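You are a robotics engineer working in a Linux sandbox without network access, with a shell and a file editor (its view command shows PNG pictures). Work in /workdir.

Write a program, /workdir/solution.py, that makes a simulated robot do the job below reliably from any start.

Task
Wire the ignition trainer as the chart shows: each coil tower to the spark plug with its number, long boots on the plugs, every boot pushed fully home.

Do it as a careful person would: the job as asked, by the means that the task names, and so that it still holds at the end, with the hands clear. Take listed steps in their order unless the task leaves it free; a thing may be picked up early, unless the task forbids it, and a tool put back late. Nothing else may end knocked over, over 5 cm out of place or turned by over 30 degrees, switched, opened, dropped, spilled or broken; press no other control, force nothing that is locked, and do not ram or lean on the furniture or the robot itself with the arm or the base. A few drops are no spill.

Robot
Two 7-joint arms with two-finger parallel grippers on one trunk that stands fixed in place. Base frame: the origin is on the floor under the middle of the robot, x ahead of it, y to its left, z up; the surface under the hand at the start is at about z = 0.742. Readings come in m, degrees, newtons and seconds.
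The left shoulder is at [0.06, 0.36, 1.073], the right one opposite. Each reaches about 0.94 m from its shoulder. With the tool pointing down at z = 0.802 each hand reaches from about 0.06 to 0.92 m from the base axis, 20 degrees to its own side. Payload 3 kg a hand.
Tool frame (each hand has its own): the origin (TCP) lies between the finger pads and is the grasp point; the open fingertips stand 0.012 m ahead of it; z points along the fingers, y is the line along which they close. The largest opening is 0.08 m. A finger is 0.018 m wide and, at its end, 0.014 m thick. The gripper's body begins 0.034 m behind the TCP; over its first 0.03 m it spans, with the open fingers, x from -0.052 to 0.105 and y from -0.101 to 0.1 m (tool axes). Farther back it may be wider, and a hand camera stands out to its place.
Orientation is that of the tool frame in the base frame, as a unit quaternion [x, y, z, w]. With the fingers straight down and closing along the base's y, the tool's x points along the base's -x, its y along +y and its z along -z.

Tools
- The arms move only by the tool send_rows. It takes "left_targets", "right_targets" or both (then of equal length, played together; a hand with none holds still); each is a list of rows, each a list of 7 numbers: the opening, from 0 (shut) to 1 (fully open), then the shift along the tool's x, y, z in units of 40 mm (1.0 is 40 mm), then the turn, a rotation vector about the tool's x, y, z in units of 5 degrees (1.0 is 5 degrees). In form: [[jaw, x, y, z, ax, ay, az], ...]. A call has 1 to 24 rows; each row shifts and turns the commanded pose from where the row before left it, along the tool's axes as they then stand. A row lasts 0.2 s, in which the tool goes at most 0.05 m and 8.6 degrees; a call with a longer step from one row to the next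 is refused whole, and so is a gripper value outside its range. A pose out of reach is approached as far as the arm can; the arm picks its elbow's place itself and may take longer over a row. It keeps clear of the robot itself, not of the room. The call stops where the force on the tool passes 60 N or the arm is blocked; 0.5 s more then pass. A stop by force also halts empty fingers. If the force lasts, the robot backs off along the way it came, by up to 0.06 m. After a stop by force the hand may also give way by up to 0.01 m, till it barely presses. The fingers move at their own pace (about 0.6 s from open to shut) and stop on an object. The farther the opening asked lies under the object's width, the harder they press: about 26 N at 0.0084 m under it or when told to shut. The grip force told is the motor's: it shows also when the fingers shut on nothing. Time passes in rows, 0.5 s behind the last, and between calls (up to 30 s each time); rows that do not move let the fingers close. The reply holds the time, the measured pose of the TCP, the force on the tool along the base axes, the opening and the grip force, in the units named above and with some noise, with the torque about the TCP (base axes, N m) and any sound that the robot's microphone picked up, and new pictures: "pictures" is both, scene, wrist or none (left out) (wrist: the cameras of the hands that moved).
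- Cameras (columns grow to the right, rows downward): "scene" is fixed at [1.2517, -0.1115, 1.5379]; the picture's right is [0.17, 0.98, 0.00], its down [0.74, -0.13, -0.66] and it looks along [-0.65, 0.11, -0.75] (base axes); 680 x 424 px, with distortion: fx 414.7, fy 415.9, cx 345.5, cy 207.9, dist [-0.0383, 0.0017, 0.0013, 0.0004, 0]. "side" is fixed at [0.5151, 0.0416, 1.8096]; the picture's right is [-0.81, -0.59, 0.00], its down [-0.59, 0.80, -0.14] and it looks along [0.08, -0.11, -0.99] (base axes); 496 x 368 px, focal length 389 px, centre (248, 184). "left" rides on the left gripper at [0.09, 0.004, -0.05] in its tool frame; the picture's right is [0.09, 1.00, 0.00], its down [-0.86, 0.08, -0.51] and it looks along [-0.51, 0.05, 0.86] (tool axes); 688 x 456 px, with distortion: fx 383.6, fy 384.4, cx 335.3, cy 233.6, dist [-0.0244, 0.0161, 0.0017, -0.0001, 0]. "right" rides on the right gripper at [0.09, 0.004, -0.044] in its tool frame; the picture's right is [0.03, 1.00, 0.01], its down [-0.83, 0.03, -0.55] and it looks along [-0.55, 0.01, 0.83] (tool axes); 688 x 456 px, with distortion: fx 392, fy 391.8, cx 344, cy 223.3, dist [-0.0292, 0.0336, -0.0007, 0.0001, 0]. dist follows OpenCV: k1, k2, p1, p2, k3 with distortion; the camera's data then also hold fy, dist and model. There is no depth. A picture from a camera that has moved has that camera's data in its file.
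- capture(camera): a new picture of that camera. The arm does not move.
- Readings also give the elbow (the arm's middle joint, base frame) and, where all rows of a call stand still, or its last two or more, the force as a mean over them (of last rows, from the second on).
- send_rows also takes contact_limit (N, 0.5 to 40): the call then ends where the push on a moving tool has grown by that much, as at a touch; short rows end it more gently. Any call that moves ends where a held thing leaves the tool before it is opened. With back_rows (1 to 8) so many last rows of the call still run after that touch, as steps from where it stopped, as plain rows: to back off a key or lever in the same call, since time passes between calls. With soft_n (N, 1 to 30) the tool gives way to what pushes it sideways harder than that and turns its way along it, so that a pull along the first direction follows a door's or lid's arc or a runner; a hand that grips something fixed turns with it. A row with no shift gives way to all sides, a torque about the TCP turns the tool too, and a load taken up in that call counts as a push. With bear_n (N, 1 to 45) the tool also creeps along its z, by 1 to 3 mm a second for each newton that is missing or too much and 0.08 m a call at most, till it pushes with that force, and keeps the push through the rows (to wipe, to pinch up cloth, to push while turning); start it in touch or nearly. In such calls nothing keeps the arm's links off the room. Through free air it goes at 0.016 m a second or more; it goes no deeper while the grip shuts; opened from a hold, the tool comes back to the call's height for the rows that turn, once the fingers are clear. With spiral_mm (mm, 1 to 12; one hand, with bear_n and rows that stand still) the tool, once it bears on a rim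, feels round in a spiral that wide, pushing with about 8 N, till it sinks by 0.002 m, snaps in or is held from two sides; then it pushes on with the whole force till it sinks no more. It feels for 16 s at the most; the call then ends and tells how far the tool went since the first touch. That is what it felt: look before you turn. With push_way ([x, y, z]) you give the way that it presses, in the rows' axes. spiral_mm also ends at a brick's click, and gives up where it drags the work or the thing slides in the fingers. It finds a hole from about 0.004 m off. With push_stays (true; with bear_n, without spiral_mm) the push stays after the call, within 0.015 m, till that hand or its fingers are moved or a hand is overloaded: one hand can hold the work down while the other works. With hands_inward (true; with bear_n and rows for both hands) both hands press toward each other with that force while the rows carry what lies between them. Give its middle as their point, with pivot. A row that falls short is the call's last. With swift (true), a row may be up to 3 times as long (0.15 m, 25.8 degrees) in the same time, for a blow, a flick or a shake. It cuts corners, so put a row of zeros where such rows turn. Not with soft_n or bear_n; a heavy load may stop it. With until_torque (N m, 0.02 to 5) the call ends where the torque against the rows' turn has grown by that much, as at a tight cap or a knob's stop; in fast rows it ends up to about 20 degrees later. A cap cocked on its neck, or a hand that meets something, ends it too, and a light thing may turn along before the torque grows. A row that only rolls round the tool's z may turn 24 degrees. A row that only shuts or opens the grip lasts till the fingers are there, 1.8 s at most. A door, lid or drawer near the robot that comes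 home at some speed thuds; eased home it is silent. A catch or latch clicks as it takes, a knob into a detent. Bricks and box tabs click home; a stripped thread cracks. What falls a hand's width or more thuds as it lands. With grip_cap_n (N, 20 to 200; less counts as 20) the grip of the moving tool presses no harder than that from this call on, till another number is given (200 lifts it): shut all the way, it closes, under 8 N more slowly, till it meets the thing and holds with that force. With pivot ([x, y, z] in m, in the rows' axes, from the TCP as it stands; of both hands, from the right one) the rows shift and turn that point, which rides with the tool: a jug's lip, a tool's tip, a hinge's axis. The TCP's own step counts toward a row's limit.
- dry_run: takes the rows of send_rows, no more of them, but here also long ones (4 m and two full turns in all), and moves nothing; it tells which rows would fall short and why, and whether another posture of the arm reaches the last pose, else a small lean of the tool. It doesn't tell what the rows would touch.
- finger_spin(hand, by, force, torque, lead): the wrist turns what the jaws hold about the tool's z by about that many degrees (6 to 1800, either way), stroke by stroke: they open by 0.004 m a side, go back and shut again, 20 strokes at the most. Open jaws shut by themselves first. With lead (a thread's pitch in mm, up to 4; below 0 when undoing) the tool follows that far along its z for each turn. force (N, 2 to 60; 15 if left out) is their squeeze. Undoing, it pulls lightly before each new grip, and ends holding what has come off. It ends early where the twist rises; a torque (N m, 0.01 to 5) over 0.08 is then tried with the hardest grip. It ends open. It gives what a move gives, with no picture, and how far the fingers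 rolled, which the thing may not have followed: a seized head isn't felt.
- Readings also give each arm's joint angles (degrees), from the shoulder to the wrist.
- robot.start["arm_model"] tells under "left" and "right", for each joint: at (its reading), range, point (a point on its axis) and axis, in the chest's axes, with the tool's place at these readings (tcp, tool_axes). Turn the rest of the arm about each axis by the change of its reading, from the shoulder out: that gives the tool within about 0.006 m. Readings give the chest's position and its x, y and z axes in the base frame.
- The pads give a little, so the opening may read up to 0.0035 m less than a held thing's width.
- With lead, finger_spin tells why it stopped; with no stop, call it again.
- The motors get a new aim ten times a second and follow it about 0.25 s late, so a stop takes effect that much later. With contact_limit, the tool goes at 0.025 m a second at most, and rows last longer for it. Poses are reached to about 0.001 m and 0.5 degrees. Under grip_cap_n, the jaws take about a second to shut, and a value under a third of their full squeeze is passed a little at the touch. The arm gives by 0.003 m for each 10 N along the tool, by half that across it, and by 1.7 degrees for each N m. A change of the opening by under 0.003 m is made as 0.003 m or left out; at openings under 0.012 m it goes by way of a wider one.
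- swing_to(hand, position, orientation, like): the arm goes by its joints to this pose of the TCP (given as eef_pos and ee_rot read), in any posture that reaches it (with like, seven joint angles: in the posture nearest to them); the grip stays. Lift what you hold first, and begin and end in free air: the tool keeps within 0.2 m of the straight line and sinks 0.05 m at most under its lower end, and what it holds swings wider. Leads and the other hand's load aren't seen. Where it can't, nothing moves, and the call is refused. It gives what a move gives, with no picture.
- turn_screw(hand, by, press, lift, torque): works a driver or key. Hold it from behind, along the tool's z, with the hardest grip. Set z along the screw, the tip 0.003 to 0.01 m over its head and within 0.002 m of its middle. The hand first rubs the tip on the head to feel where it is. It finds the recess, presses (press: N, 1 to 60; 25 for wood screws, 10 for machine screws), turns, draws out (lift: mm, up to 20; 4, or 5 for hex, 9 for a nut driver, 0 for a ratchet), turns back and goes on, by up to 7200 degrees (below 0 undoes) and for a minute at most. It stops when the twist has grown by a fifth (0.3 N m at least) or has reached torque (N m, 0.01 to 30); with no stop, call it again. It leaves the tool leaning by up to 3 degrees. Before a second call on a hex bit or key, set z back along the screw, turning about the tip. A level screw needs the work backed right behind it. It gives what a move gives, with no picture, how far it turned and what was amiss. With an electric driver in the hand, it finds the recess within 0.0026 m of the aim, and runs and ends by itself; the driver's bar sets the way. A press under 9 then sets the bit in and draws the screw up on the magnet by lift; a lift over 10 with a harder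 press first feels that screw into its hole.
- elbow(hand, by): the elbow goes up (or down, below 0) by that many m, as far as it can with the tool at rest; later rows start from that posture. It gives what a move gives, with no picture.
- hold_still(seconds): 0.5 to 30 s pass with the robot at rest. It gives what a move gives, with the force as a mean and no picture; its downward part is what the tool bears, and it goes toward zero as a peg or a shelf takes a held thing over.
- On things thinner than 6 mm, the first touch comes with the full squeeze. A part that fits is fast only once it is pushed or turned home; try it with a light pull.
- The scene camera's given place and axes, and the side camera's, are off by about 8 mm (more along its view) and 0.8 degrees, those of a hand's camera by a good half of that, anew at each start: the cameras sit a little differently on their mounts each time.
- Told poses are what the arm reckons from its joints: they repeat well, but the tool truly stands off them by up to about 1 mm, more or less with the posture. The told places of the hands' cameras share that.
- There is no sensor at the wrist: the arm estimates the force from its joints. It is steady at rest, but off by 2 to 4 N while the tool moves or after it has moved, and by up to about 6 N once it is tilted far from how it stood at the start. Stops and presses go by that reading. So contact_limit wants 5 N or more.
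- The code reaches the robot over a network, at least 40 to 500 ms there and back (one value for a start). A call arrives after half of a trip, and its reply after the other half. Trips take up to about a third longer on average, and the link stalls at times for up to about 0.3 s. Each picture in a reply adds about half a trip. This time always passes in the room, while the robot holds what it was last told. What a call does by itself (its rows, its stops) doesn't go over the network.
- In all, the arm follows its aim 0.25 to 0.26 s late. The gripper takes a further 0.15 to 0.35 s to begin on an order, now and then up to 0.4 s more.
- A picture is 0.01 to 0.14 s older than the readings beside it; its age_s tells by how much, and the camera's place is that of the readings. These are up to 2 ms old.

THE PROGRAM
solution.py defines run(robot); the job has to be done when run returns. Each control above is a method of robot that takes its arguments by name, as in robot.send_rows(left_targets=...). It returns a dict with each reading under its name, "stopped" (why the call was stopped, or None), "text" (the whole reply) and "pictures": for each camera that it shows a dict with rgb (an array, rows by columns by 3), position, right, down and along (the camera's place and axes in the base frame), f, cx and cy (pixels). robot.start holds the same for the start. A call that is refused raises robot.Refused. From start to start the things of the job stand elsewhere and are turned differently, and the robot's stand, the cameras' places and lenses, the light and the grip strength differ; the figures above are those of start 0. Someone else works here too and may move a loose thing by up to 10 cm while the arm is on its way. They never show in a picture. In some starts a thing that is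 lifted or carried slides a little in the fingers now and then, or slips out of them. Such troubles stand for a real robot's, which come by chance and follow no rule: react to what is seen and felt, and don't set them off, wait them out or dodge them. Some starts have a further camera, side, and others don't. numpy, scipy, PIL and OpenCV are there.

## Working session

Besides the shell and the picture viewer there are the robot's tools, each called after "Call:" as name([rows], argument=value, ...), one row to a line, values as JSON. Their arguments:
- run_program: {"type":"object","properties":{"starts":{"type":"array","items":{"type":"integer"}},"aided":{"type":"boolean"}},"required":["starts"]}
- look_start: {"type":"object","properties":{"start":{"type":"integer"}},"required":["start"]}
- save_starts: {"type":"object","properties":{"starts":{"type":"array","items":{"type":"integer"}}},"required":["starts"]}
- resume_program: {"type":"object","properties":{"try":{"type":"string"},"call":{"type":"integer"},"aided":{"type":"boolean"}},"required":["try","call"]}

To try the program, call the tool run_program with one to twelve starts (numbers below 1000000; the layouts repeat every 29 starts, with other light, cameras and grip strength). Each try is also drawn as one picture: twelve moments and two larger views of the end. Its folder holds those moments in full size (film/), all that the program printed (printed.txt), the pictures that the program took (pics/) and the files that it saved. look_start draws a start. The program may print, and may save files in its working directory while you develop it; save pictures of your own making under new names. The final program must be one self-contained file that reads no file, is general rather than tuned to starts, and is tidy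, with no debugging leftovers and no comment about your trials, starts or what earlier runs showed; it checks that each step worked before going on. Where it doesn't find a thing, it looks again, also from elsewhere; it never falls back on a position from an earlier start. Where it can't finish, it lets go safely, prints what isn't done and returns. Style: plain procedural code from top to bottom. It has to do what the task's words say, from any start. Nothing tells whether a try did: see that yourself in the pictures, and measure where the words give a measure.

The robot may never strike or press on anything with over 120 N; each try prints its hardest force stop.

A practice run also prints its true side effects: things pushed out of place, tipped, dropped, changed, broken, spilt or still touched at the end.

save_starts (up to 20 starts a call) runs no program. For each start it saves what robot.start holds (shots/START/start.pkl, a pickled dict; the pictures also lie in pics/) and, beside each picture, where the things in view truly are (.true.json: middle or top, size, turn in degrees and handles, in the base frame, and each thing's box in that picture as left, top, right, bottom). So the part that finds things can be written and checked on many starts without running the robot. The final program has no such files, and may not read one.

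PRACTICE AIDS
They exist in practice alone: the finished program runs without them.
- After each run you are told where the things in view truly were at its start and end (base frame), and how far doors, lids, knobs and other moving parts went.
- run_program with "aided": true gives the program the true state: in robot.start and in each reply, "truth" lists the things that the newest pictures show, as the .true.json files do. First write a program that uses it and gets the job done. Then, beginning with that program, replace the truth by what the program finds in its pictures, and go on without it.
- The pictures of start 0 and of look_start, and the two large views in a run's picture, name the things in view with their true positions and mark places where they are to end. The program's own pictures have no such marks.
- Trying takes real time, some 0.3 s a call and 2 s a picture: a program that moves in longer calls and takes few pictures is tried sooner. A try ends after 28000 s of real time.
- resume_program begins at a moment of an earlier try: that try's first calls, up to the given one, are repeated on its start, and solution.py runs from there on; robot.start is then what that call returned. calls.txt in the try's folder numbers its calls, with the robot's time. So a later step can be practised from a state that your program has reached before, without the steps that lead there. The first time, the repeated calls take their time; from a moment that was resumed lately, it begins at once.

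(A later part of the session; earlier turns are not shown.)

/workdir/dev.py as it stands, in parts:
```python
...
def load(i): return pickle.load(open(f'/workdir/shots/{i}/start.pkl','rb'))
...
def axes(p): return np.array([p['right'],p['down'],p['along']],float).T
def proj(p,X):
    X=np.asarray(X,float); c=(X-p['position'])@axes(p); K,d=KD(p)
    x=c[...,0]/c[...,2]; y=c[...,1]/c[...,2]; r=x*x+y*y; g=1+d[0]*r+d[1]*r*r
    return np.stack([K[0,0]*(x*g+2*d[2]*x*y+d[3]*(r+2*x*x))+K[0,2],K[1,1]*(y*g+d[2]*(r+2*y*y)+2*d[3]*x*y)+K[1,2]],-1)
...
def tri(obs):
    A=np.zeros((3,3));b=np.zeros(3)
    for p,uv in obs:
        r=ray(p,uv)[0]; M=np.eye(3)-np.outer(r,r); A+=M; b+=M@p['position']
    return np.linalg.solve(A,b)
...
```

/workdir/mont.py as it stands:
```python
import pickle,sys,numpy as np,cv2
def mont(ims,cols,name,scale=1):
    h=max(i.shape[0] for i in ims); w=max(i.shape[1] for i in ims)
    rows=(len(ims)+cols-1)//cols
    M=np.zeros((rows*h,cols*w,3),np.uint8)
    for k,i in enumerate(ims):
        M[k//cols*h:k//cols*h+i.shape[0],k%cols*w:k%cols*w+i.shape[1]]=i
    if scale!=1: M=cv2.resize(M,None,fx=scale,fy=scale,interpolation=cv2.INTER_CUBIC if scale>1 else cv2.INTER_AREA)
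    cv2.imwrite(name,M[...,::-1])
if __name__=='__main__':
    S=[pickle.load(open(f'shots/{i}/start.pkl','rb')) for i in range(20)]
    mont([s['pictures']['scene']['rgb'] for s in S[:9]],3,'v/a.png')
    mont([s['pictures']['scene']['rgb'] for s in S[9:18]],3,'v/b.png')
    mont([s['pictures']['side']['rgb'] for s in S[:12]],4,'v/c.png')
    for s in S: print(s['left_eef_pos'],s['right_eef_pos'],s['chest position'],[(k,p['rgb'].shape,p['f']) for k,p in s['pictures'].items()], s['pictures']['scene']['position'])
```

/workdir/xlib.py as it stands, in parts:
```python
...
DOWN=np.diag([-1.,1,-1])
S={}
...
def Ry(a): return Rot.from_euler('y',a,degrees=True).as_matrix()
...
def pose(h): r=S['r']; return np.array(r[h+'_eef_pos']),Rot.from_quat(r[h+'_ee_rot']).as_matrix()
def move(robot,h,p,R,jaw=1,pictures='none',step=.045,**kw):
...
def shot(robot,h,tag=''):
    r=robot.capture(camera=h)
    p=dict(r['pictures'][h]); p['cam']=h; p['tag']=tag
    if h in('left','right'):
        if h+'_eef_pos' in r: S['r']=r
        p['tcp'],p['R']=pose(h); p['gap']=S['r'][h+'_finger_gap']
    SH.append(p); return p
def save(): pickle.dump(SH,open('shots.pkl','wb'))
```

View /workdir/v/a.png

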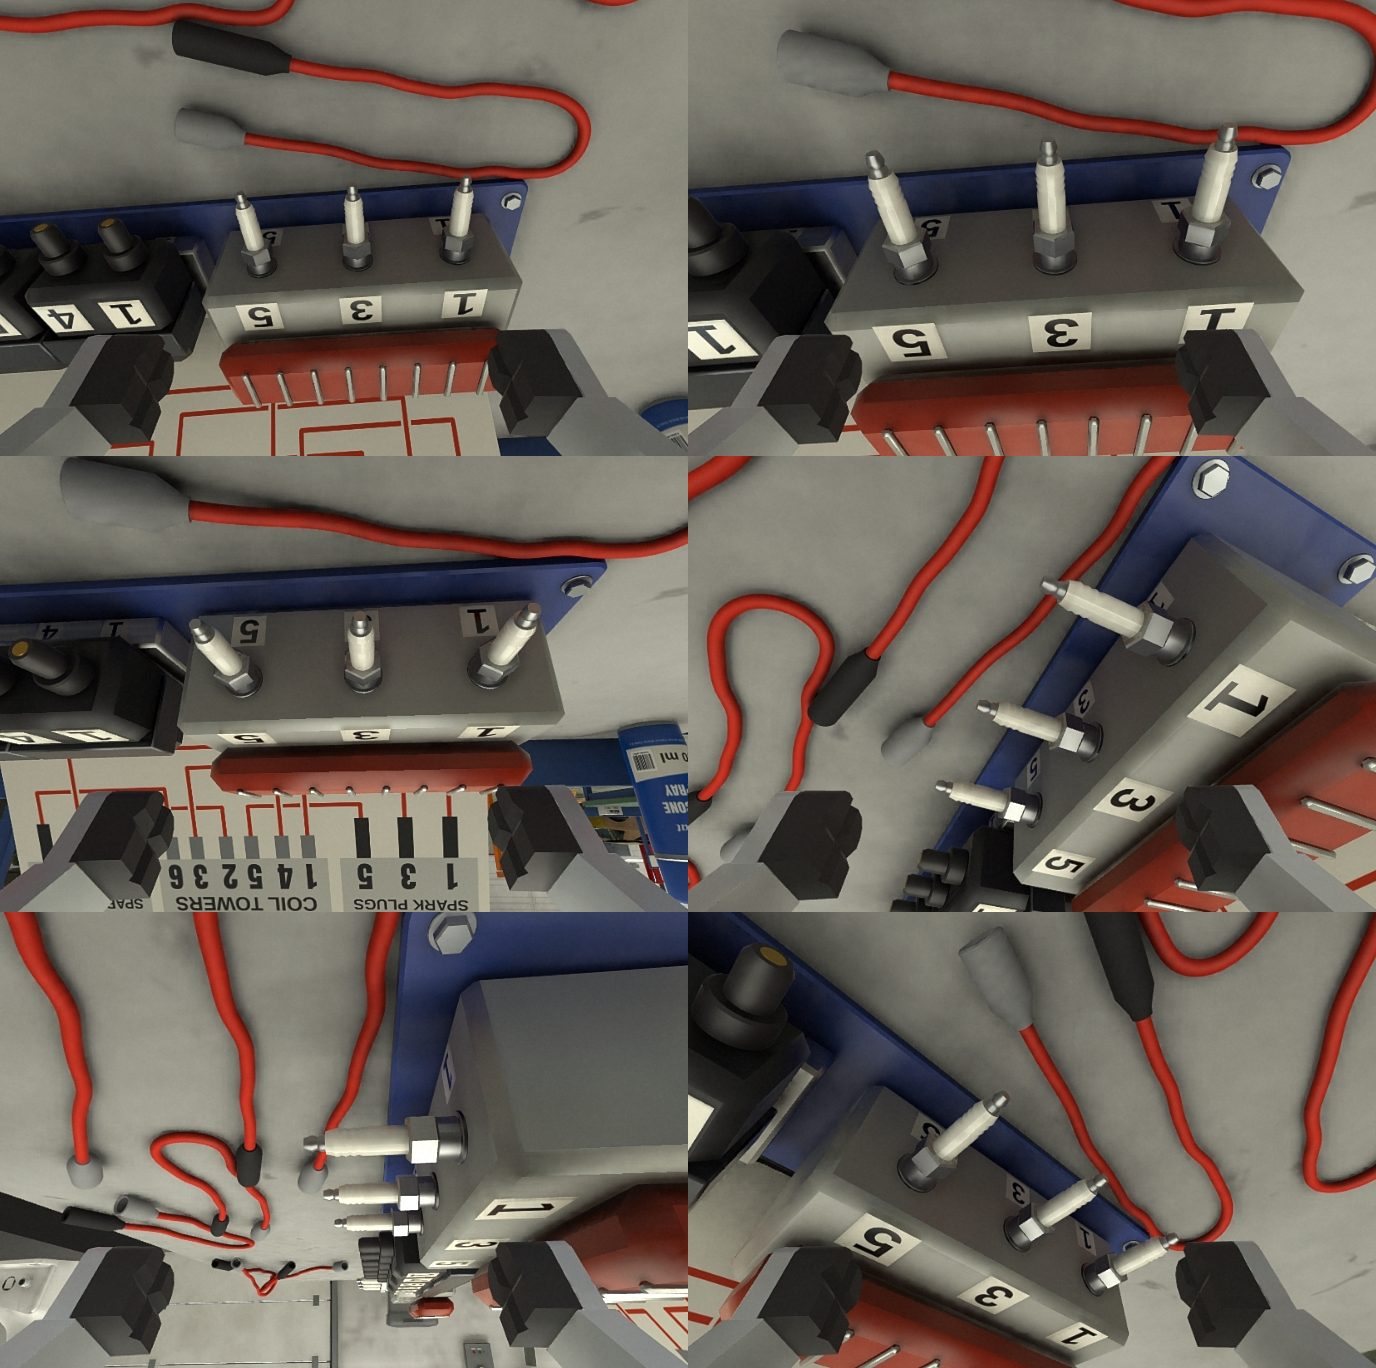

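View /workdir/v/b.png

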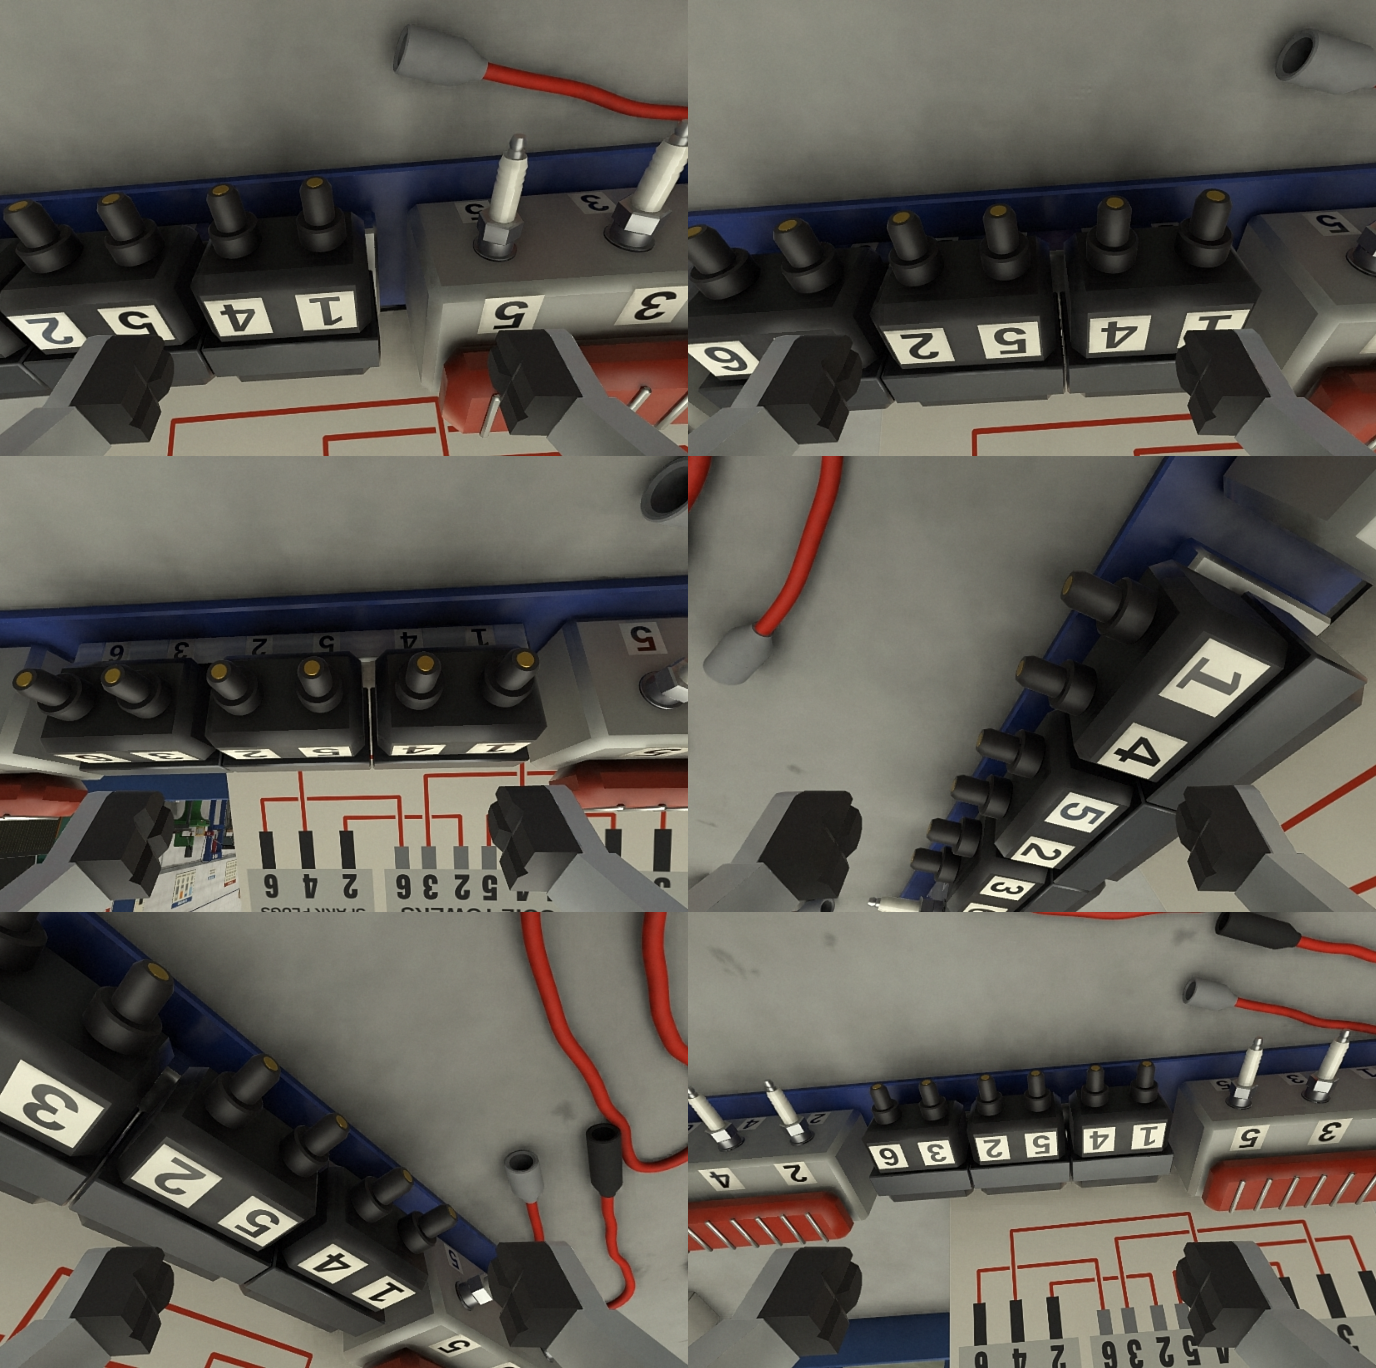

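```bash
cd /workdir; cat > m1.py <<'E'
from dev import *
from scipy.optimize import least_squares
SH=pickle.load(open('runs/002_start4/shots.pkl','rb'))
def A(x,y): return (int(y//456)*2+int(x//688),(x%688,y%456))
def B(x,y): k,uv=A(x,y); return (k+6,uv)
O={
'p1tip':[A(466,178),A(1229,125),A(533,606),A(1044,583),A(304,1142),A(1176,1238),B(1346,1032)],
'p3tip':[A(351,186),A(1048,140),A(361,616),A(978,706),A(322,1194),A(1102,1178),B(1259,1038)],
'p5tip':[A(240,192),A(874,152),A(196,623),A(938,787),A(333,1223),A(1003,1095),B(518,135),B(869,903)][:7],
'p1base':[A(1198,248),A(487,673),A(1183,643),A(465,1135)],
'p3base':[A(1054,258),A(363,675),A(1094,742),A(1022,1231)],
'p5base':[A(915,267),A(244,681),A(920,1171),B(497,247)],
'L1':[A(464,303),A(1248,700),A(532,1208)],
'L3':[A(361,309),A(1061,332),A(1133,799),A(993,1293),B(1331,1131)],
'L5':[A(258,316),A(909,341),A(1062,862),A(876,1246),B(511,313),B(1250,1138)],
't1':[B(315,183),B(1215,195),B(526,659),B(1067,585),B(452,1211),B(1146,1063),A(772,954)],
't4':[B(221,191),B(1115,202),B(425,664),B(1020,665),B(407,1176),B(1095,1067)],
't5':[B(109,200),B(998,210),B(316,668),B(980,738),B(341,1122),B(1035,1072)],
't2':[B(16,207),B(901,217),B(219,672),B(955,784),B(270,1063),B(985,1076)],
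't3':[B(785,226),B(112,677),B(931,827),B(156,972),B(926,1081)],
't6':[B(23,681),B(914,857),B(877,1085)],
'T1':[B(325,310),B(1214,676),B(379,1295),B(1148,1135)],
'T4':[B(238,316),B(1118,333),B(1139,756),B(346,1273),B(1099,1139)],
'T5':[B(1012,340),B(1083,810),B(257,1226),B(1043,1143)],
'T2':[B(919,346),B(1043,849),B(176,1177),B(996,1147)],
'T3':[B(1005,887),B(52,1102),B(937,1152)],
'bolt1':[A(511,202),A(1269,177),A(579,589),A(1212,479),A(452,932)],
}
O['p1tip']=O['p1tip'][:6]; O['p3tip']=O['p3tip'][:6]+[B(1346,1032)]; O['p5tip']+=[B(1259,1038)]
def corr(p,c):
    q=dict(p); R=p['R']; q['position']=p['position']+R@c[:3]
    M=R@Rot.from_rotvec(c[3:6]).as_matrix()@R.T@axes(p)
    q['right'],q['down'],q['along']=M.T
    return q
if __name__=='__main__':
  X0=np.array([tri([(SH[k],uv) for k,uv in o]) for o in O.values()])
  def res(x):
    C=[corr(p,x[:6]) for p in SH[:12]]
    return np.concatenate([proj(C[k],X)-uv for X,o in zip(x[6:].reshape(-1,3),O.values()) for k,uv in o])
  s=least_squares(res,np.r_[np.zeros(6),X0.ravel()],loss='soft_l1',x_scale=.001)
  print(s.x[:3]*1000,np.degrees(s.x[3:6]),np.abs(s.fun).mean(),np.abs(s.fun).max())
  X=dict(zip(O,s.x[6:].reshape(-1,3)))
  o=(X['t1']+X['t6']+X['t4']+X['t3']+X['t5']+X['t2'])/6; ey=X['t1']-X['t6']+X['p1tip']-X['p5tip']; ey[2]=0; ey/=np.linalg.norm(ey); ex=np.cross(ey,[0,0,1]); o[2]=.7435
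  print(o,np.degrees(np.arctan2(ex[1],ex[0])))
  for n,x in X.items(): print(n,np.round(np.array([ex,ey,[0,0,1]])@(x-o)*1000,1))
E
python m1.py
```

```text
[-11.0356  -2.6188   5.9791] [-0.3399 -0.0774 -0.3427] 1.0893150847631394 8.053993416997741
[ 0.6068 -0.0083  0.7435] 4.605665586607711
p1tip [-12.6 299.6  52.5]
p3tip [-12.4 239.7  52.7]
p5tip [-12.4 180.   52. ]
p1base [ 44.2 300.5  52.9]
p3base [ 42.1 239.9  52.6]
p5base [ 40.5 180.6  53.8]
L1 [ 60.2 301.   78.8]
L3 [ 57.7 240.2  78.5]
L5 [ 57.1 179.9  79.4]
t1 [ -0.2 101.8  52.6]
t4 [ 0.1 64.  52.7]
t5 [ 0.2 19.1 52.8]
t2 [  0.1 -19.1  52.9]
t3 [  0.2 -64.1  53.2]
t6 [  -0.4 -101.6   53.4]
T1 [ 51.5 101.7  75.2]
T4 [46.9 64.5 79.8]
T5 [51.1 19.8 76. ]
T2 [ 50.6 -19.   76.2]
T3 [ 48.9 -63.8  76. ]
bolt1 [ 36.4 348.7  11.8]
```

```bash
cd /workdir; cat > m2.py <<'E'
from m1 import *
from scipy.ndimage import map_coordinates, gaussian_filter, gaussian_filter1d
def Rz(a): return Rot.from_euler('z',a).as_matrix()
def W(T,X): return np.asarray(X)@Rz(T[3]).T+T[:3]
T=np.array([.6068,-.0083,.7435,np.radians(4.6)])
c=np.r_[-.011,-.0026,.006,np.radians([-.34,-.077,-.343])]
def plane(p,T,z,x0,x1,y0,y1,res):
    X,Y=np.meshgrid(np.arange(x1,x0,-res),np.arange(y1,y0,-res),indexing='ij'); uv=proj(p,W(T,np.stack([X,Y,X*0+z],-1))).astype(np.float32)
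    return cv2.remap(p['rgb'],uv[...,0],uv[...,1],cv2.INTER_CUBIC)
if __name__=='__main__':
  ims=[plane(corr(SH[k],c),T,.079,.03,.08,.16,.32,.00025) for k in (0,1,3,5)]+[plane(corr(SH[k],c),T,.076,.025,.075,-.04,.12,.00025) for k in (6,7,9,10,11,13)]
  mont(ims,2,'v/a.png')
E
python m2.py
```

```text
(no output)
```

View /workdir/v/a.png

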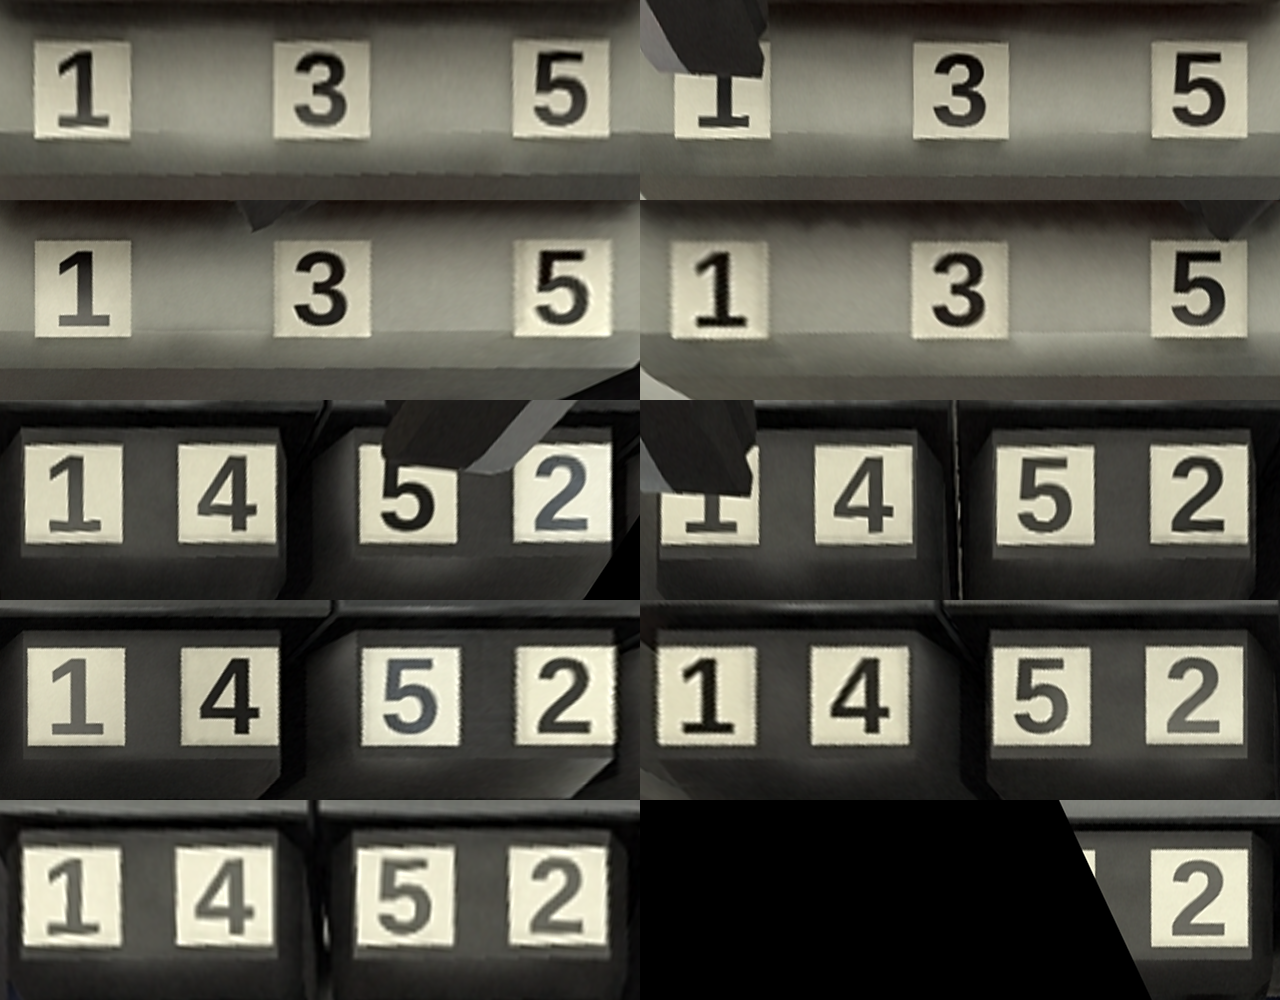

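```bash
cd /workdir; cat > m3.py <<'E'
from m2 import *
G=[gaussian_filter(p['rgb'].astype(float).mean(2),.6) for p in SH]
def finger_mask(p):
    m=np.zeros(p['rgb'].shape[:2],np.uint8)
    for s in(-1,1):
        g=p['gap']/2
        P=np.array([[x,s*y,z] for z,xs,ys in [(.016,(-.014,.014),(g-.005,g+.02)),(-.04,(-.016,.016),(g-.004,g+.04))] for x in xs for y in ys])
        uv=proj(p,p['tcp']+P@p['R'].T); cv2.fillConvexPoly(m,cv2.convexHull(uv.astype(np.int32)),1)
    return m
def geom(g):
    xp,zp,xt,zt,s,*ys=g
    C=[[xp,k*y,zp] for y in ys[3:] for k in(1,-1)]+[[xt,k*y,zt] for y in ys[:3] for k in (1,-1)]
    P=[];N=[]
    for c in C:
        for n in([1,0,0],[-1,0,0],[0,1,0],[0,-1,0]):
            n=np.array(n);t=np.cross(n,[0,0,1])
            for a in np.linspace(-.8,.8,7): P.append(c+s/2*(n+a*t));N.append(n)
    return np.array(P),np.array(N,float)
def measure(k,p,T,g,rng):
    P,N=geom(g); Tn=np.cross(N,[0,0,1])
    X=W(T,P); cc=(X-p['position'])@axes(p)
    uv=proj(p,X); t=proj(p,W(T,P+Tn*.001))-uv; n=np.c_[t[:,1],-t[:,0]]; n/=np.linalg.norm(n,axis=1)[:,None]
    sc=((proj(p,W(T,P+N*.001))-uv)*n).sum(1); n*=np.sign(sc)[:,None]
    ok=(cc[:,2]>.03)&(abs(cc[:,0])<cc[:,2]*1.1)&(uv[:,0]>8)&(uv[:,0]<680)&(uv[:,1]>8)&(uv[:,1]<448)&(abs(sc)>.7)
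    ok[ok]=finger_mask(p)[uv[ok,1].astype(int),uv[ok,0].astype(int)]==0
    i=np.where(ok)[0]; d=np.arange(-rng,rng+.01,.1)
    Q=uv[i,None]+n[i,None]*d[:,None]; pr=map_coordinates(G[k],[Q[...,1],Q[...,0]],order=3,mode='nearest')
    gr=-np.gradient(pr,axis=1)/.1; j=gr.argmax(1); good=(gr.max(1)>5)&(j>0)&(j<len(d)-1)
    return i[good],Q[np.arange(len(i)),j][good],n[i][good]
g=np.array([.0573,.079,.0515,.076,.024,.019,.064,.102,.18,.24,.3])
x=np.r_[c,np.zeros(6),T,g,0,0]
def cam(x,k): return corr(SH[k],x[:6] if k<14 else x[6:12])
for it,rng in enumerate((12,12,12,8,8,5,4,2.5,2)):
    ks=range(28) if it>2 else list(range(14))+[14,25,27]
    M={k:measure(k,cam(x,k),x[12:16],x[16:27],rng if k>=14 else min(rng,4)) for k in ks}
    def res(x):
        X=W(x[12:16],geom(x[16:27])[0])
        return np.concatenate([((proj(cam(x,k),X[i])-q)*n).sum(1)+x[27+(k>=14)] for k,(i,q,n) in M.items()]+[(x[18:20]-g[2:4])*1e6])
    s=least_squares(res,x,loss='cauchy',f_scale=max(.7,rng/4),x_scale=np.r_[[.001]*27,1,1],max_nfev=15); x=s.x
    print(rng,len(s.fun),np.median(abs(s.fun)),x[:3]*1000,np.degrees(x[3:6]),x[6:9]*1000,np.degrees(x[9:12]))
print(x[12:16],x[16:27]*1000,x[27:])
CAM=[]
for k,(i,q,n) in M.items():
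    X=W(x[12:16],geom(x[16:27])[0]); p=cam(x,k)
    f=lambda d:np.r_[((proj(corr(p,d),X[i])-q)*n).sum(1)+x[27+(k>=14)],d[:3]*500,d[3:]*200]
    s=least_squares(f,np.zeros(6),loss='cauchy',f_scale=.5,x_scale=.001)
    CAM.append(corr(p,s.x))
    print(k,len(i),round(np.median(abs(f(np.zeros(6)))),2),round(np.median(abs(s.fun)),2),np.round(p['R']@s.x[:3]*1000,2),np.round(np.degrees(p['R']@s.x[3:]),2), np.round(SH[k]['R'].T@(SH[k]['position']-p['tcp'])*1000,1))
pickle.dump((CAM,x),open('cal4.pkl','wb'))
E
python m3.py
```

```text
12 1913 0.20244332118438518 [-10.4883  -2.6043   4.8925] [-0.3341 -0.0697 -0.272 ] [-6.4119 -1.9039  8.7306] [0.1254 0.317  0.147 ]
12 1926 0.19414098185377507 [-10.4671  -2.6493   5.1123] [-0.3411 -0.0753 -0.2899] [-6.627  -1.7883  9.5746] [0.1652 0.2553 0.2245]
12 1924 0.19425853321374933 [-10.4673  -2.6406   5.1218] [-0.3396 -0.0737 -0.2876] [-6.7211 -1.7018  9.4953] [0.1815 0.2889 0.2328]
8 2712 0.2614089522803146 [-10.5123  -2.778    5.3261] [-0.3474 -0.0731 -0.2301] [-5.9444 -1.8481 10.068 ] [0.2064 0.1349 0.2096]
8 2717 0.27802440872700357 [-10.5166  -2.7799   5.2935] [-0.3468 -0.0726 -0.2273] [-5.9426 -1.8521 10.0302] [0.2039 0.1354 0.2127]
5 2718 0.26580853152039885 [-10.5075  -2.7589   5.2686] [-0.3477 -0.0734 -0.2267] [-5.9742 -1.8586 10.0187] [0.1983 0.1371 0.213 ]
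4 2724 0.2504688883745809 [-10.4978  -2.7419   5.2699] [-0.3478 -0.0749 -0.227 ] [-5.9999 -1.8638 10.0227] [0.196  0.1393 0.2133]
2.5 2729 0.2337370516082459 [-10.4787  -2.6924   5.2401] [-0.3444 -0.0774 -0.2296] [-6.0738 -1.9002 10.0188] [0.1878 0.1405 0.2062]
2 2721 0.2334356384209525 [-10.4773  -2.6861   5.2062] [-0.3444 -0.0788 -0.2308] [-6.1062 -1.9131  9.9875] [0.1856 0.1435 0.2043]
[ 0.6053 -0.0089  0.745   0.08  ] [ 59.3     78.0447  51.5     76.      23.988   19.0213  64.0065 102.1125 180.0461 240.0076 299.9015] [0.1335 0.2458]
0 87 0.23 0.14 [0.01 0.36 0.01] [-0.06 -0.04 -0.01] [ 90.3   4.6 -46.2]
1 51 0.49 0.14 [ 0.02 -0.2   0.17] [ 0.03 -0.04  0.04] [ 89.5   4.3 -45.1]
2 45 0.31 0.09 [ 0.01 -0.14 -0.02] [-0.06 -0.01  0.  ] [ 90.2   4.9 -46.5]
3 75 0.11 0.09 [ 0.09 -0.34 -0.08] [ 0.05 -0.01  0.06] [ 90.4   4.6 -46.7]
4 57 0.37 0.11 [-0.04 -0.03 -0.05] [ 0.02 -0.01  0.11] [ 89.7   4.6 -46.5]
5 74 0.34 0.09 [-0.01 -0.05 -0.28] [-0.02 -0.06 -0.02] [ 90.5   4.9 -46.8]
6 81 0.31 0.08 [ 0.05  0.02 -0.38] [-0.02 -0.04  0.  ] [ 90.1   5.  -46.7]
7 84 0.28 0.1 [ 0.53 -0.04 -0.3 ] [-0.03 -0.02 -0.  ] [ 91.1   3.9 -46.4]
8 55 0.12 0.09 [-0.01  0.11 -0.15] [-0.04 -0.02 -0.  ] [ 90.8   4.1 -46.8]
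9 138 0.16 0.09 [ 0.25 -0.05 -0.04] [-0.02  0.04 -0.  ] [ 90.4   4.3 -46.5]
10 162 0.33 0.09 [-0.2  -0.19  0.05] [-0.04 -0.01  0.05] [ 90.5   4.8 -46.3]
11 280 0.13 0.11 [-0.1   0.2   0.05] [-0.03 -0.01 -0.02] [ 90.3   4.9 -46.4]
12 72 0.32 0.1 [0.23 0.22 0.23] [-0.06  0.02 -0.05] [ 90.9   4.3 -45.7]
13 154 0.1 0.09 [ 0.1  -0.01 -0.15] [ 0.   -0.02 -0.02] [ 90.6   4.4 -46.9]
14 118 0.26 0.16 [-0.02  0.01  0.24] [-0.01  0.02 -0.07] [ 84.9   1.9 -47.9]
15 54 0.16 0.11 [-0.19 -0.22  0.07] [ 0.02 -0.02  0.03] [ 85.2   1.5 -47.5]
16 57 0.12 0.12 [-0.    0.04 -0.02] [ 0.01 -0.    0.  ] [ 84.3   1.8 -48.3]
17 51 0.15 0.1 [-0.22 -0.11  0.09] [-0.04 -0.06  0.03] [ 84.6   1.7 -48.1]
18 45 0.26 0.13 [0.01 0.6  0.09] [-0.02  0.03 -0.06] [ 84.4   1.8 -48.2]
19 44 0.31 0.15 [-0.29  0.25  0.22] [ 0.02 -0.01 -0.09] [ 84.8   2.  -48.1]
20 89 0.16 0.12 [-0.26  0.01  0.27] [ 0.01  0.02 -0.  ] [ 84.8   2.  -48.1]
21 83 0.37 0.13 [-0.02 -0.07  0.09] [ 0.02  0.05 -0.06] [ 85.4   2.4 -48.1]
22 80 0.57 0.11 [-0.02  0.29 -0.12] [ 0.05 -0.02  0.02] [ 85.4   2.3 -48.4]
23 93 0.26 0.15 [-0.09 -0.03  0.41] [-0.    0.09  0.06] [ 84.6   1.6 -47.8]
24 109 1.01 0.12 [-0.15  0.4   0.11] [ 0.08  0.06 -0.04] [ 84.8   1.9 -48.3]
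25 251 0.16 0.12 [ 0.18 -0.12  0.05] [ 0.02  0.06 -0.02] [ 85.4   1.7 -48.1]
26 63 0.58 0.07 [0.12 0.44 0.09] [ 0.05  0.03 -0.06] [ 85.1   1.9 -47.2]
27 167 0.16 0.09 [0.03 0.01 0.19] [0.   0.02 0.04] [ 84.8   2.  -47.9]
```

```bash
cd /workdir; grep -o '"foot_top_z": [^]]*' shots/4/pics/000_scene.true.json | tr '\n' ' '; cat > m4.py <<'E'
from m2 import *
CAM,x=pickle.load(open('cal4.pkl','rb')); T=x[12:16]
inv=lambda X:(X-T[:3])@Rz(T[3])
for y in(.102,.064,.019,-.019,-.064,-.102):
    obs=[]
    for p in CAM:
        X=W(T,[0.001,y,.051]); c=(X-p['position'])@axes(p)
        if c[2]<.05 or c[2]>.22 or abs(c[0])>c[2]: continue
        u,v=proj(p,X).astype(int)
        if not(20<u<668 and 20<v<320): continue
        I=p['rgb'][v-18:v+19,u-18:u+19].astype(float); w=(I[...,0]-I[...,2]); 
        if w.max()<40: continue
        w=np.clip(w/w.max()-.3,0,.4); 
        if w.sum()<12: continue
        yy,xx=np.mgrid[v-18:v+19,u-18:u+19]; obs.append((p,((w*xx).sum()/w.sum(),(w*yy).sum()/w.sum())))
    X=tri(obs); print(inv(X)*1000,len(obs),np.round([np.linalg.norm(proj(p,X)-uv) for p,uv in obs],1))
for n,o in O.items():
    if n[0] in 'pb': print(n,inv(tri([(CAM[k],uv) for k,uv in o]))*1000)
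def grid(im,x0,x1,y0,y1,res):
    im=np.ascontiguousarray(np.clip((im/255.)**.6*255,0,255).astype(np.uint8))
    for a in np.arange(np.ceil(x0*100),x1*100+.01): 
        r=int(round((x1-a/100)/res)); im[max(r,0):r+1,::4]=(0,255,0); cv2.putText(im,str(int(a*10)),(0,r),0,.4,(255,255,0))
    for a in np.arange(np.ceil(y0*100),y1*100+.01): 
        r=int(round((y1-a/100)/res)); im[::4,max(r,0):r+1]=(0,255,0); cv2.putText(im,str(int(a*10)),(r,10),0,.4,(255,255,0))
    return im
def vplane(p,y,z0,z1,x0,x1,res):
    Z,X=np.meshgrid(np.arange(z1,z0,-res),np.arange(x1,x0,-res),indexing='ij'); uv=proj(p,W(T,np.stack([X,X*0+y,Z],-1))).astype(np.float32)
    return cv2.remap(p['rgb'],uv[...,0],uv[...,1],cv2.INTER_CUBIC)
a=(-.02,.06,.2,.28,.0002); b=(-.02,.06,.05,.13,.0002); v=(.02,.1,-.02,.09,.0002)
mont([grid(plane(CAM[1],T,.051,*a),*a),grid(plane(CAM[6],T,.051,*b),*b),grid(vplane(CAM[4],.3,*v),*v),grid(vplane(CAM[9],.102,*v),*v)],2,'v/a.png')
E
python m4.py
```

```text
"foot_top_z": [0.744, 0.76 "foot_top_z": [0.744, 0.763 "foot_top_z": [0.744, 0.76 "foot_top_z": [0.744, 0.763 "foot_top_z": [0.741, 0.763 "foot_top_z": [0.74, 0.769 "foot_top_z": [0.744, 0.76 "foot_top_z": [0.744, 0.763 "foot_top_z": [0.744, 0.76 "foot_top_z": [0.744, 0.763 [  1.3484 101.9896  51.4935] 10 [0.1 1.8 0.5 0.4 0.4 0.9 0.2 0.1 1.3 0.5]
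[ 0.958  63.9132 51.7065] 11 [0.9 1.1 0.8 0.6 0.9 0.7 0.8 1.2 1.4 1.2 6.1]
[ 1.4193 18.9668 51.5355] 11 [0.2 0.2 0.7 0.3 0.1 0.  0.2 0.1 0.6 0.3 0.4]
[  1.3803 -19.0465  51.555 ] 9 [0.3 1.  0.1 0.  0.2 0.2 0.9 0.4 0.2]
[  1.4161 -64.0536  51.5099] 9 [0.4 1.3 0.2 0.1 0.2 0.3 0.1 1.1 0.1]
[   1.4134 -102.0808   51.5416] 7 [1.7 0.1 0.4 0.1 0.2 1.5 0.5]
p1tip [-11.1068 300.2365  51.2655]
p3tip [-11.0493 239.9916  51.5162]
p5tip [-11.3824 180.1035  51.2775]
p1base [ 45.6367 301.0788  51.3816]
p3base [ 43.2832 240.5936  51.3778]
p5base [ 42.0661 180.5054  52.6324]
bolt1 [ 38.0947 349.4323  10.4109]
```

View /workdir/v/a.png

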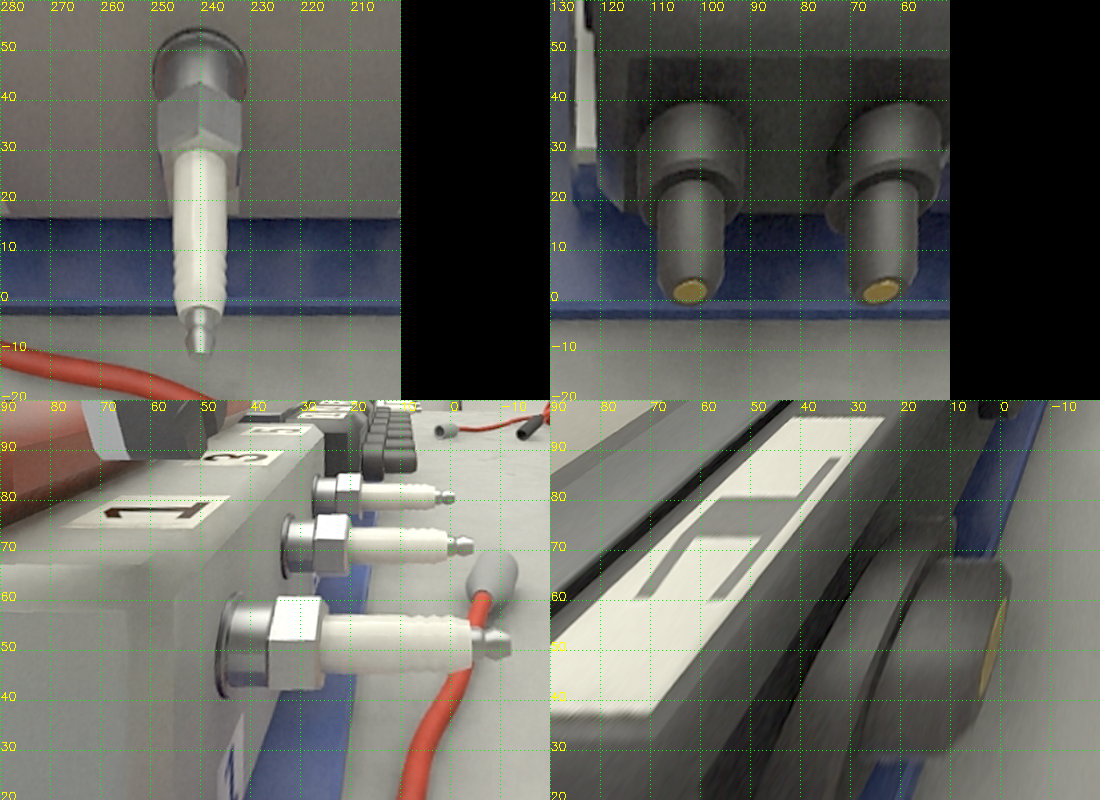

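```bash
cd /workdir; python -c "
import json
for t in json.load(open('shots/4/pics/000_scene.true.json'))['things'][9:15]: print(t)
"
cat > x2.py <<'E'
T0=np.array([0.6053,-0.0089,0.745])+Rz(np.degrees(.08))@[.0015,0,.0515]; RT=Rz(np.degrees(.08))
def st(h,tag=''):
    r=S['r']; p,R=pose(h)
    extra=[l for l in r['text'].split('\n') if not l.startswith(('left','right','chest','time'))]
    print(tag,np.round(RT.T@(p-T0)*1000,1),'F',np.round(RT.T@r[h+'_force'],1),r[h+'_wrist_torque'],r[h+'_finger_gap'],r[h+'_gripper_force'],r['stopped'],r['time'],extra)
def rows(robot,h,rw,tag='',**kw):
    S['r']=robot.send_rows(**{h+'_targets':rw},**kw); st(h,tag)
def run(robot):
    S['r']=robot.start; h='left'; zt=.7437
    move(robot,'right',[.45,-.5,1.05],DOWN)
    for c,tail,off,y,tip,depth in [([.49,-.032],SHORT,.012,.019,0,.02),([.448,-.006],LONG,.031,.18,-.0125,.0385)]:
        c=np.array(c); d=c-tail; d/=np.linalg.norm(d); yaw=np.degrees(np.arctan2(d[1],d[0])); R=Rz(yaw)@DOWN
        L=.038 if tip==0 else .058
        g=c+d*(L/2-off)
        move(robot,h,[*g,zt+.1],R,.45); shot(robot,h)
        move(robot,h,[*g,zt+.05],R,.45); shot(robot,h)
        move(robot,h,[*g,zt+.0145],R,.45,step=.01); shot(robot,h)
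        rows(robot,h,[[0,0,0,0,0,0,0]],'shut'); shot(robot,h)
        move(robot,h,[*g,zt+.1],R,0); shot(robot,h)
        G=lambda x,dy=0,dz=0: T0+RT@[tip-off+x,y+dy,.0145-(.0095 if tip==0 else .0085)+dz]
        move(robot,h,G(-.015,0,.05),RT@DOWN,0); 
        move(robot,h,G(-.008),RT@DOWN,0); shot(robot,h)
        move(robot,'right',T0+RT@[-.06,y-.16,.0],RT@Rz(90)@Ry(-45)@DOWN); shot(robot,'right')
        print([k for k in S['r']])
        for k in range(int((depth+.008+.014)/.003)):
            rows(robot,h,[[0,-.003/.04,0,0,0,0,0],[0]*7,[0]*7],'push')
            if np.linalg.norm(S['r'][h+'_force'])>45: break
        shot(robot,h); shot(robot,'right')
        for k in range(5): rows(robot,h,[[0,.002/.04,0,0,0,0,0],[0]*7,[0]*7],'pull')
        shot(robot,h); shot(robot,'right')
        rows(robot,h,[[.32,0,0,0,0,0,0]],'open')
        p,R=pose(h); move(robot,h,p+[0,0,.06],R,.32); shot(robot,h); shot(robot,'right')
        move(robot,'right',[.45,-.5,1.05],DOWN)
        shot(robot,'scene')
    save()
E
```

```text
{'name': 'ignition lead', 'centre': [0.565, 0.283, 0.748], 'corners': [[0.562, 0.374, 0.747], [0.525, 0.195, 0.752], [0.567, 0.165, 0.753], [0.593, 0.371, 0.747]], 'top_z': 0.753, 'box': [438, 263, 535, 290]}
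{'name': 'long boot', 'centre': [0.519, 0.169, 0.752], 'size': [0.017, 0.017, 0.058], 'yaw': -17.0, 'tilt': 90, 'foot_top_z': [0.744, 0.76], 'box': [419, 259, 447, 269]}
{'name': 'short boot', 'centre': [0.563, 0.148, 0.753], 'size': [0.019, 0.019, 0.038], 'yaw': 92.0, 'tilt': 90, 'foot_top_z': [0.744, 0.763], 'box': [419, 277, 438, 287]}
{'name': 'ignition lead', 'centre': [0.485, 0.105, 0.748], 'corners': [[0.465, 0.193, 0.747], [0.457, 0.02, 0.752], [0.495, -0.016, 0.753], [0.496, 0.198, 0.747]], 'top_z': 0.753, 'box': [347, 240, 445, 269]}
{'name': 'long boot', 'centre': [0.448, -0.006, 0.752], 'size': [0.017, 0.017, 0.058], 'yaw': -64.0, 'tilt': 90, 'foot_top_z': [0.744, 0.76], 'box': [335, 241, 362, 252]}
{'name': 'short boot', 'centre': [0.49, -0.032, 0.753], 'size': [0.019, 0.019, 0.038], 'yaw': 81.0, 'tilt': 90, 'foot_top_z': [0.744, 0.763], 'box': [330, 257, 348, 268]}
```

```bash
cd /workdir; sed -i '1i SHORT=[.495,-.016]; LONG=[.457,.02]' x2.py; cat xlib.py x2.py > solution.py
```

```text
(no output)
```

Call:
run_program(starts=[4], aided=true)

```text
start 4: the program ran to its end; ended at 103 s after 90 calls; force stops 1, the hardest at 269 N; side effects: none; picture: runs/003_start4/film.png
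truly, at the start (base frame, m): ignition lead middle [0.439, 0.295, 0.748]; long boot middle [0.345, 0.208, 0.752], turned -144.0 degrees; short boot middle [0.404, 0.166, 0.753], turned 114.0 degrees; ignition lead middle [0.406, -0.077, 0.748]; long boot middle [0.326, 0.019, 0.752], turned -120.0 degrees; short boot middle [0.39, 0.061, 0.753], turned 127.0 degrees; ignition lead middle [0.407, -0.436, 0.763]; long boot middle [0.366, -0.322, 0.752], turned 18.0 degrees; short boot middle [0.397, -0.306, 0.754], turned 0.0 degrees; ignition lead middle [0.565, 0.283, 0.748]; long boot middle [0.519, 0.169, 0.752], turned -17.0 degrees; short boot middle [0.563, 0.148, 0.753], turned 92.0 degrees; ignition lead middle [0.485, 0.105, 0.748]; long boot middle [0.448, -0.006, 0.752], turned -64.0 degrees; short boot middle [0.49, -0.032, 0.753], turned 81.0 degrees; ignition lead middle [0.473, -0.457, 0.758]
truly, at the end (base frame, m): ignition lead middle [0.439, 0.295, 0.748]; long boot middle [0.345, 0.208, 0.752], turned -144.0 degrees; short boot middle [0.404, 0.166, 0.754], turned 30.0 degrees; ignition lead middle [0.401, -0.08, 0.748]; long boot middle [0.326, 0.019, 0.752], turned 156.0 degrees; short boot middle [0.364, 0.049, 0.754], turned 29.0 degrees; ignition lead middle [0.407, -0.436, 0.763]; long boot middle [0.366, -0.322, 0.752], turned 18.0 degrees; short boot middle [0.397, -0.306, 0.754], turned 0.0 degrees; ignition lead middle [0.565, 0.283, 0.748]; long boot middle [0.519, 0.169, 0.752], turned 167.0 degrees; short boot middle [0.563, 0.148, 0.753], turned 92.0 degrees; ignition lead middle [0.456, 0.016, 0.76]; long boot middle [0.488, -0.11, 0.752], turned -164.0 degrees; short boot middle [0.603, 0.011, 0.795], turned 176.0 degrees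; ignition lead middle [0.473, -0.457, 0.758]
'stops so far: 1, the hardest at 269 N']
push [-37.  180.4   6.6] F [0.9 0.9 0.5] [-0.05, 0.18, -0.08] 0.0 25.4 None 76.7 ['stops so far: 1, the hardest at 269 N']
push [-33.3 179.2   5.7] F [1.  1.6 1.2] [-0.1, 0.21, -0.06] 0.0 25.3 None 77.9 ['stops so far: 1, the hardest at 269 N']
push [-30.8 180.    6.3] F [ 0.9  2.6 -0.1] [-0.19, 0.14, -0.07] 0.0 25.3 None 79.2 ['stops so far: 1, the hardest at 269 N']
push [-27.5 180.1   6.2] F [1.1 1.1 0.5] [-0.1, 0.07, -0.03] 0.0 25.4 None 80.4 ['stops so far: 1, the hardest at 269 N']
push [-25.  180.4   6.8] F [2.  1.3 0.6] [-0.21, 0.19, 0.01] 0.0 25.0 None 81.6 ['stops so far: 1, the hardest at 269 N']
push [-22.1 179.2   6.6] F [-2.4  1.5  0.4] [-0.12, 0.03, -0.07] 0.0 25.4 None 82.8 ['stops so far: 1, the hardest at 269 N']
push [-22.  179.2   6.6] F [-9.9  1.9  2.5] [-0.16, 0.08, -0.07] 0.0 25.7 None 84.1 ['stops so far: 1, the hardest at 269 N']
push [-22.  179.3   6.7] F [-19.    2.4   5.1] [-0.16, 0.11, -0.05] 0.0 25.0 None 85.3 ['stops so far: 1, the hardest at 269 N']
push [-22.  179.2   6.7] F [-27.5   5.    8.2] [-0.18, 0.13, -0.02] 0.0 24.8 None 86.5 ['stops so far: 1, the hardest at 269 N']
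push [-21.9 179.3   6.8] F [-36.    5.5  11. ] [-0.21, 0.17, -0.02] 0.0 24.8 None 87.8 ['stops so far: 1, the hardest at 269 N']
push [-21.9 179.3   6.8] F [-44.7   6.   13.5] [-0.21, 0.21, 0.0] 0.0 25.0 None 89.0 ['stops so far: 1, the hardest at 269 N']
pull [-21.9 179.3   6.8] F [-39.5   6.6  13.9] [-0.18, 0.16, -0.01] 0.0 25.1 None 90.7 ['stops so far: 1, the hardest at 269 N']
pull [-22.  179.3   6.8] F [-33.3   4.4   9.9] [-0.17, 0.13, -0.02] 0.0 25.0 None 91.9 ['stops so far: 1, the hardest at 269 N']
pull [-22.  179.2   6.7] F [-27.5   4.7   8. ] [-0.15, 0.13, -0.03] 0.0 25.6 None 93.1 ['stops so far: 1, the hardest at 269 N']
pull [-22.  179.2   6.7] F [-24.8   3.9   7.2] [-0.12, 0.1, -0.02] 0.0 24.9 None 94.4 ['stops so far: 1, the hardest at 269 N']
pull [-22.  179.2   6.7] F [-19.    2.2   5.1] [-0.09, 0.1, -0.06] 0.0 24.7 None 95.6 ['stops so far: 1, the hardest at 269 N']
open [-22.3 179.3   7.4] F [0.5 0.9 0.9] [-0.1, 0.1, -0.06] 0.0259 0.1 None 98.1 ['stops so far: 1, the hardest at 269 N']
move left [0.5702 0.1682 0.8639] err [ 4.7  1.6 -0.7] [ 0.0224 -0.5727  0.    ] None [-0.2, 2.9, -1.4] [23.3, 19.0, -3.0, 127.7, 1.8, 33.4, 23.5] 0.0259 99.1
move right [ 0.45 -0.5   1.05] err [2.8 1.3 1.8] [0.2292 0.2292 0.    ] None [0.2, 0.3, -1.5] [-5.5, -22.0, -13.3, 144.0, -6.1, 57.7, -14.6] 0.0799 102.8
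```

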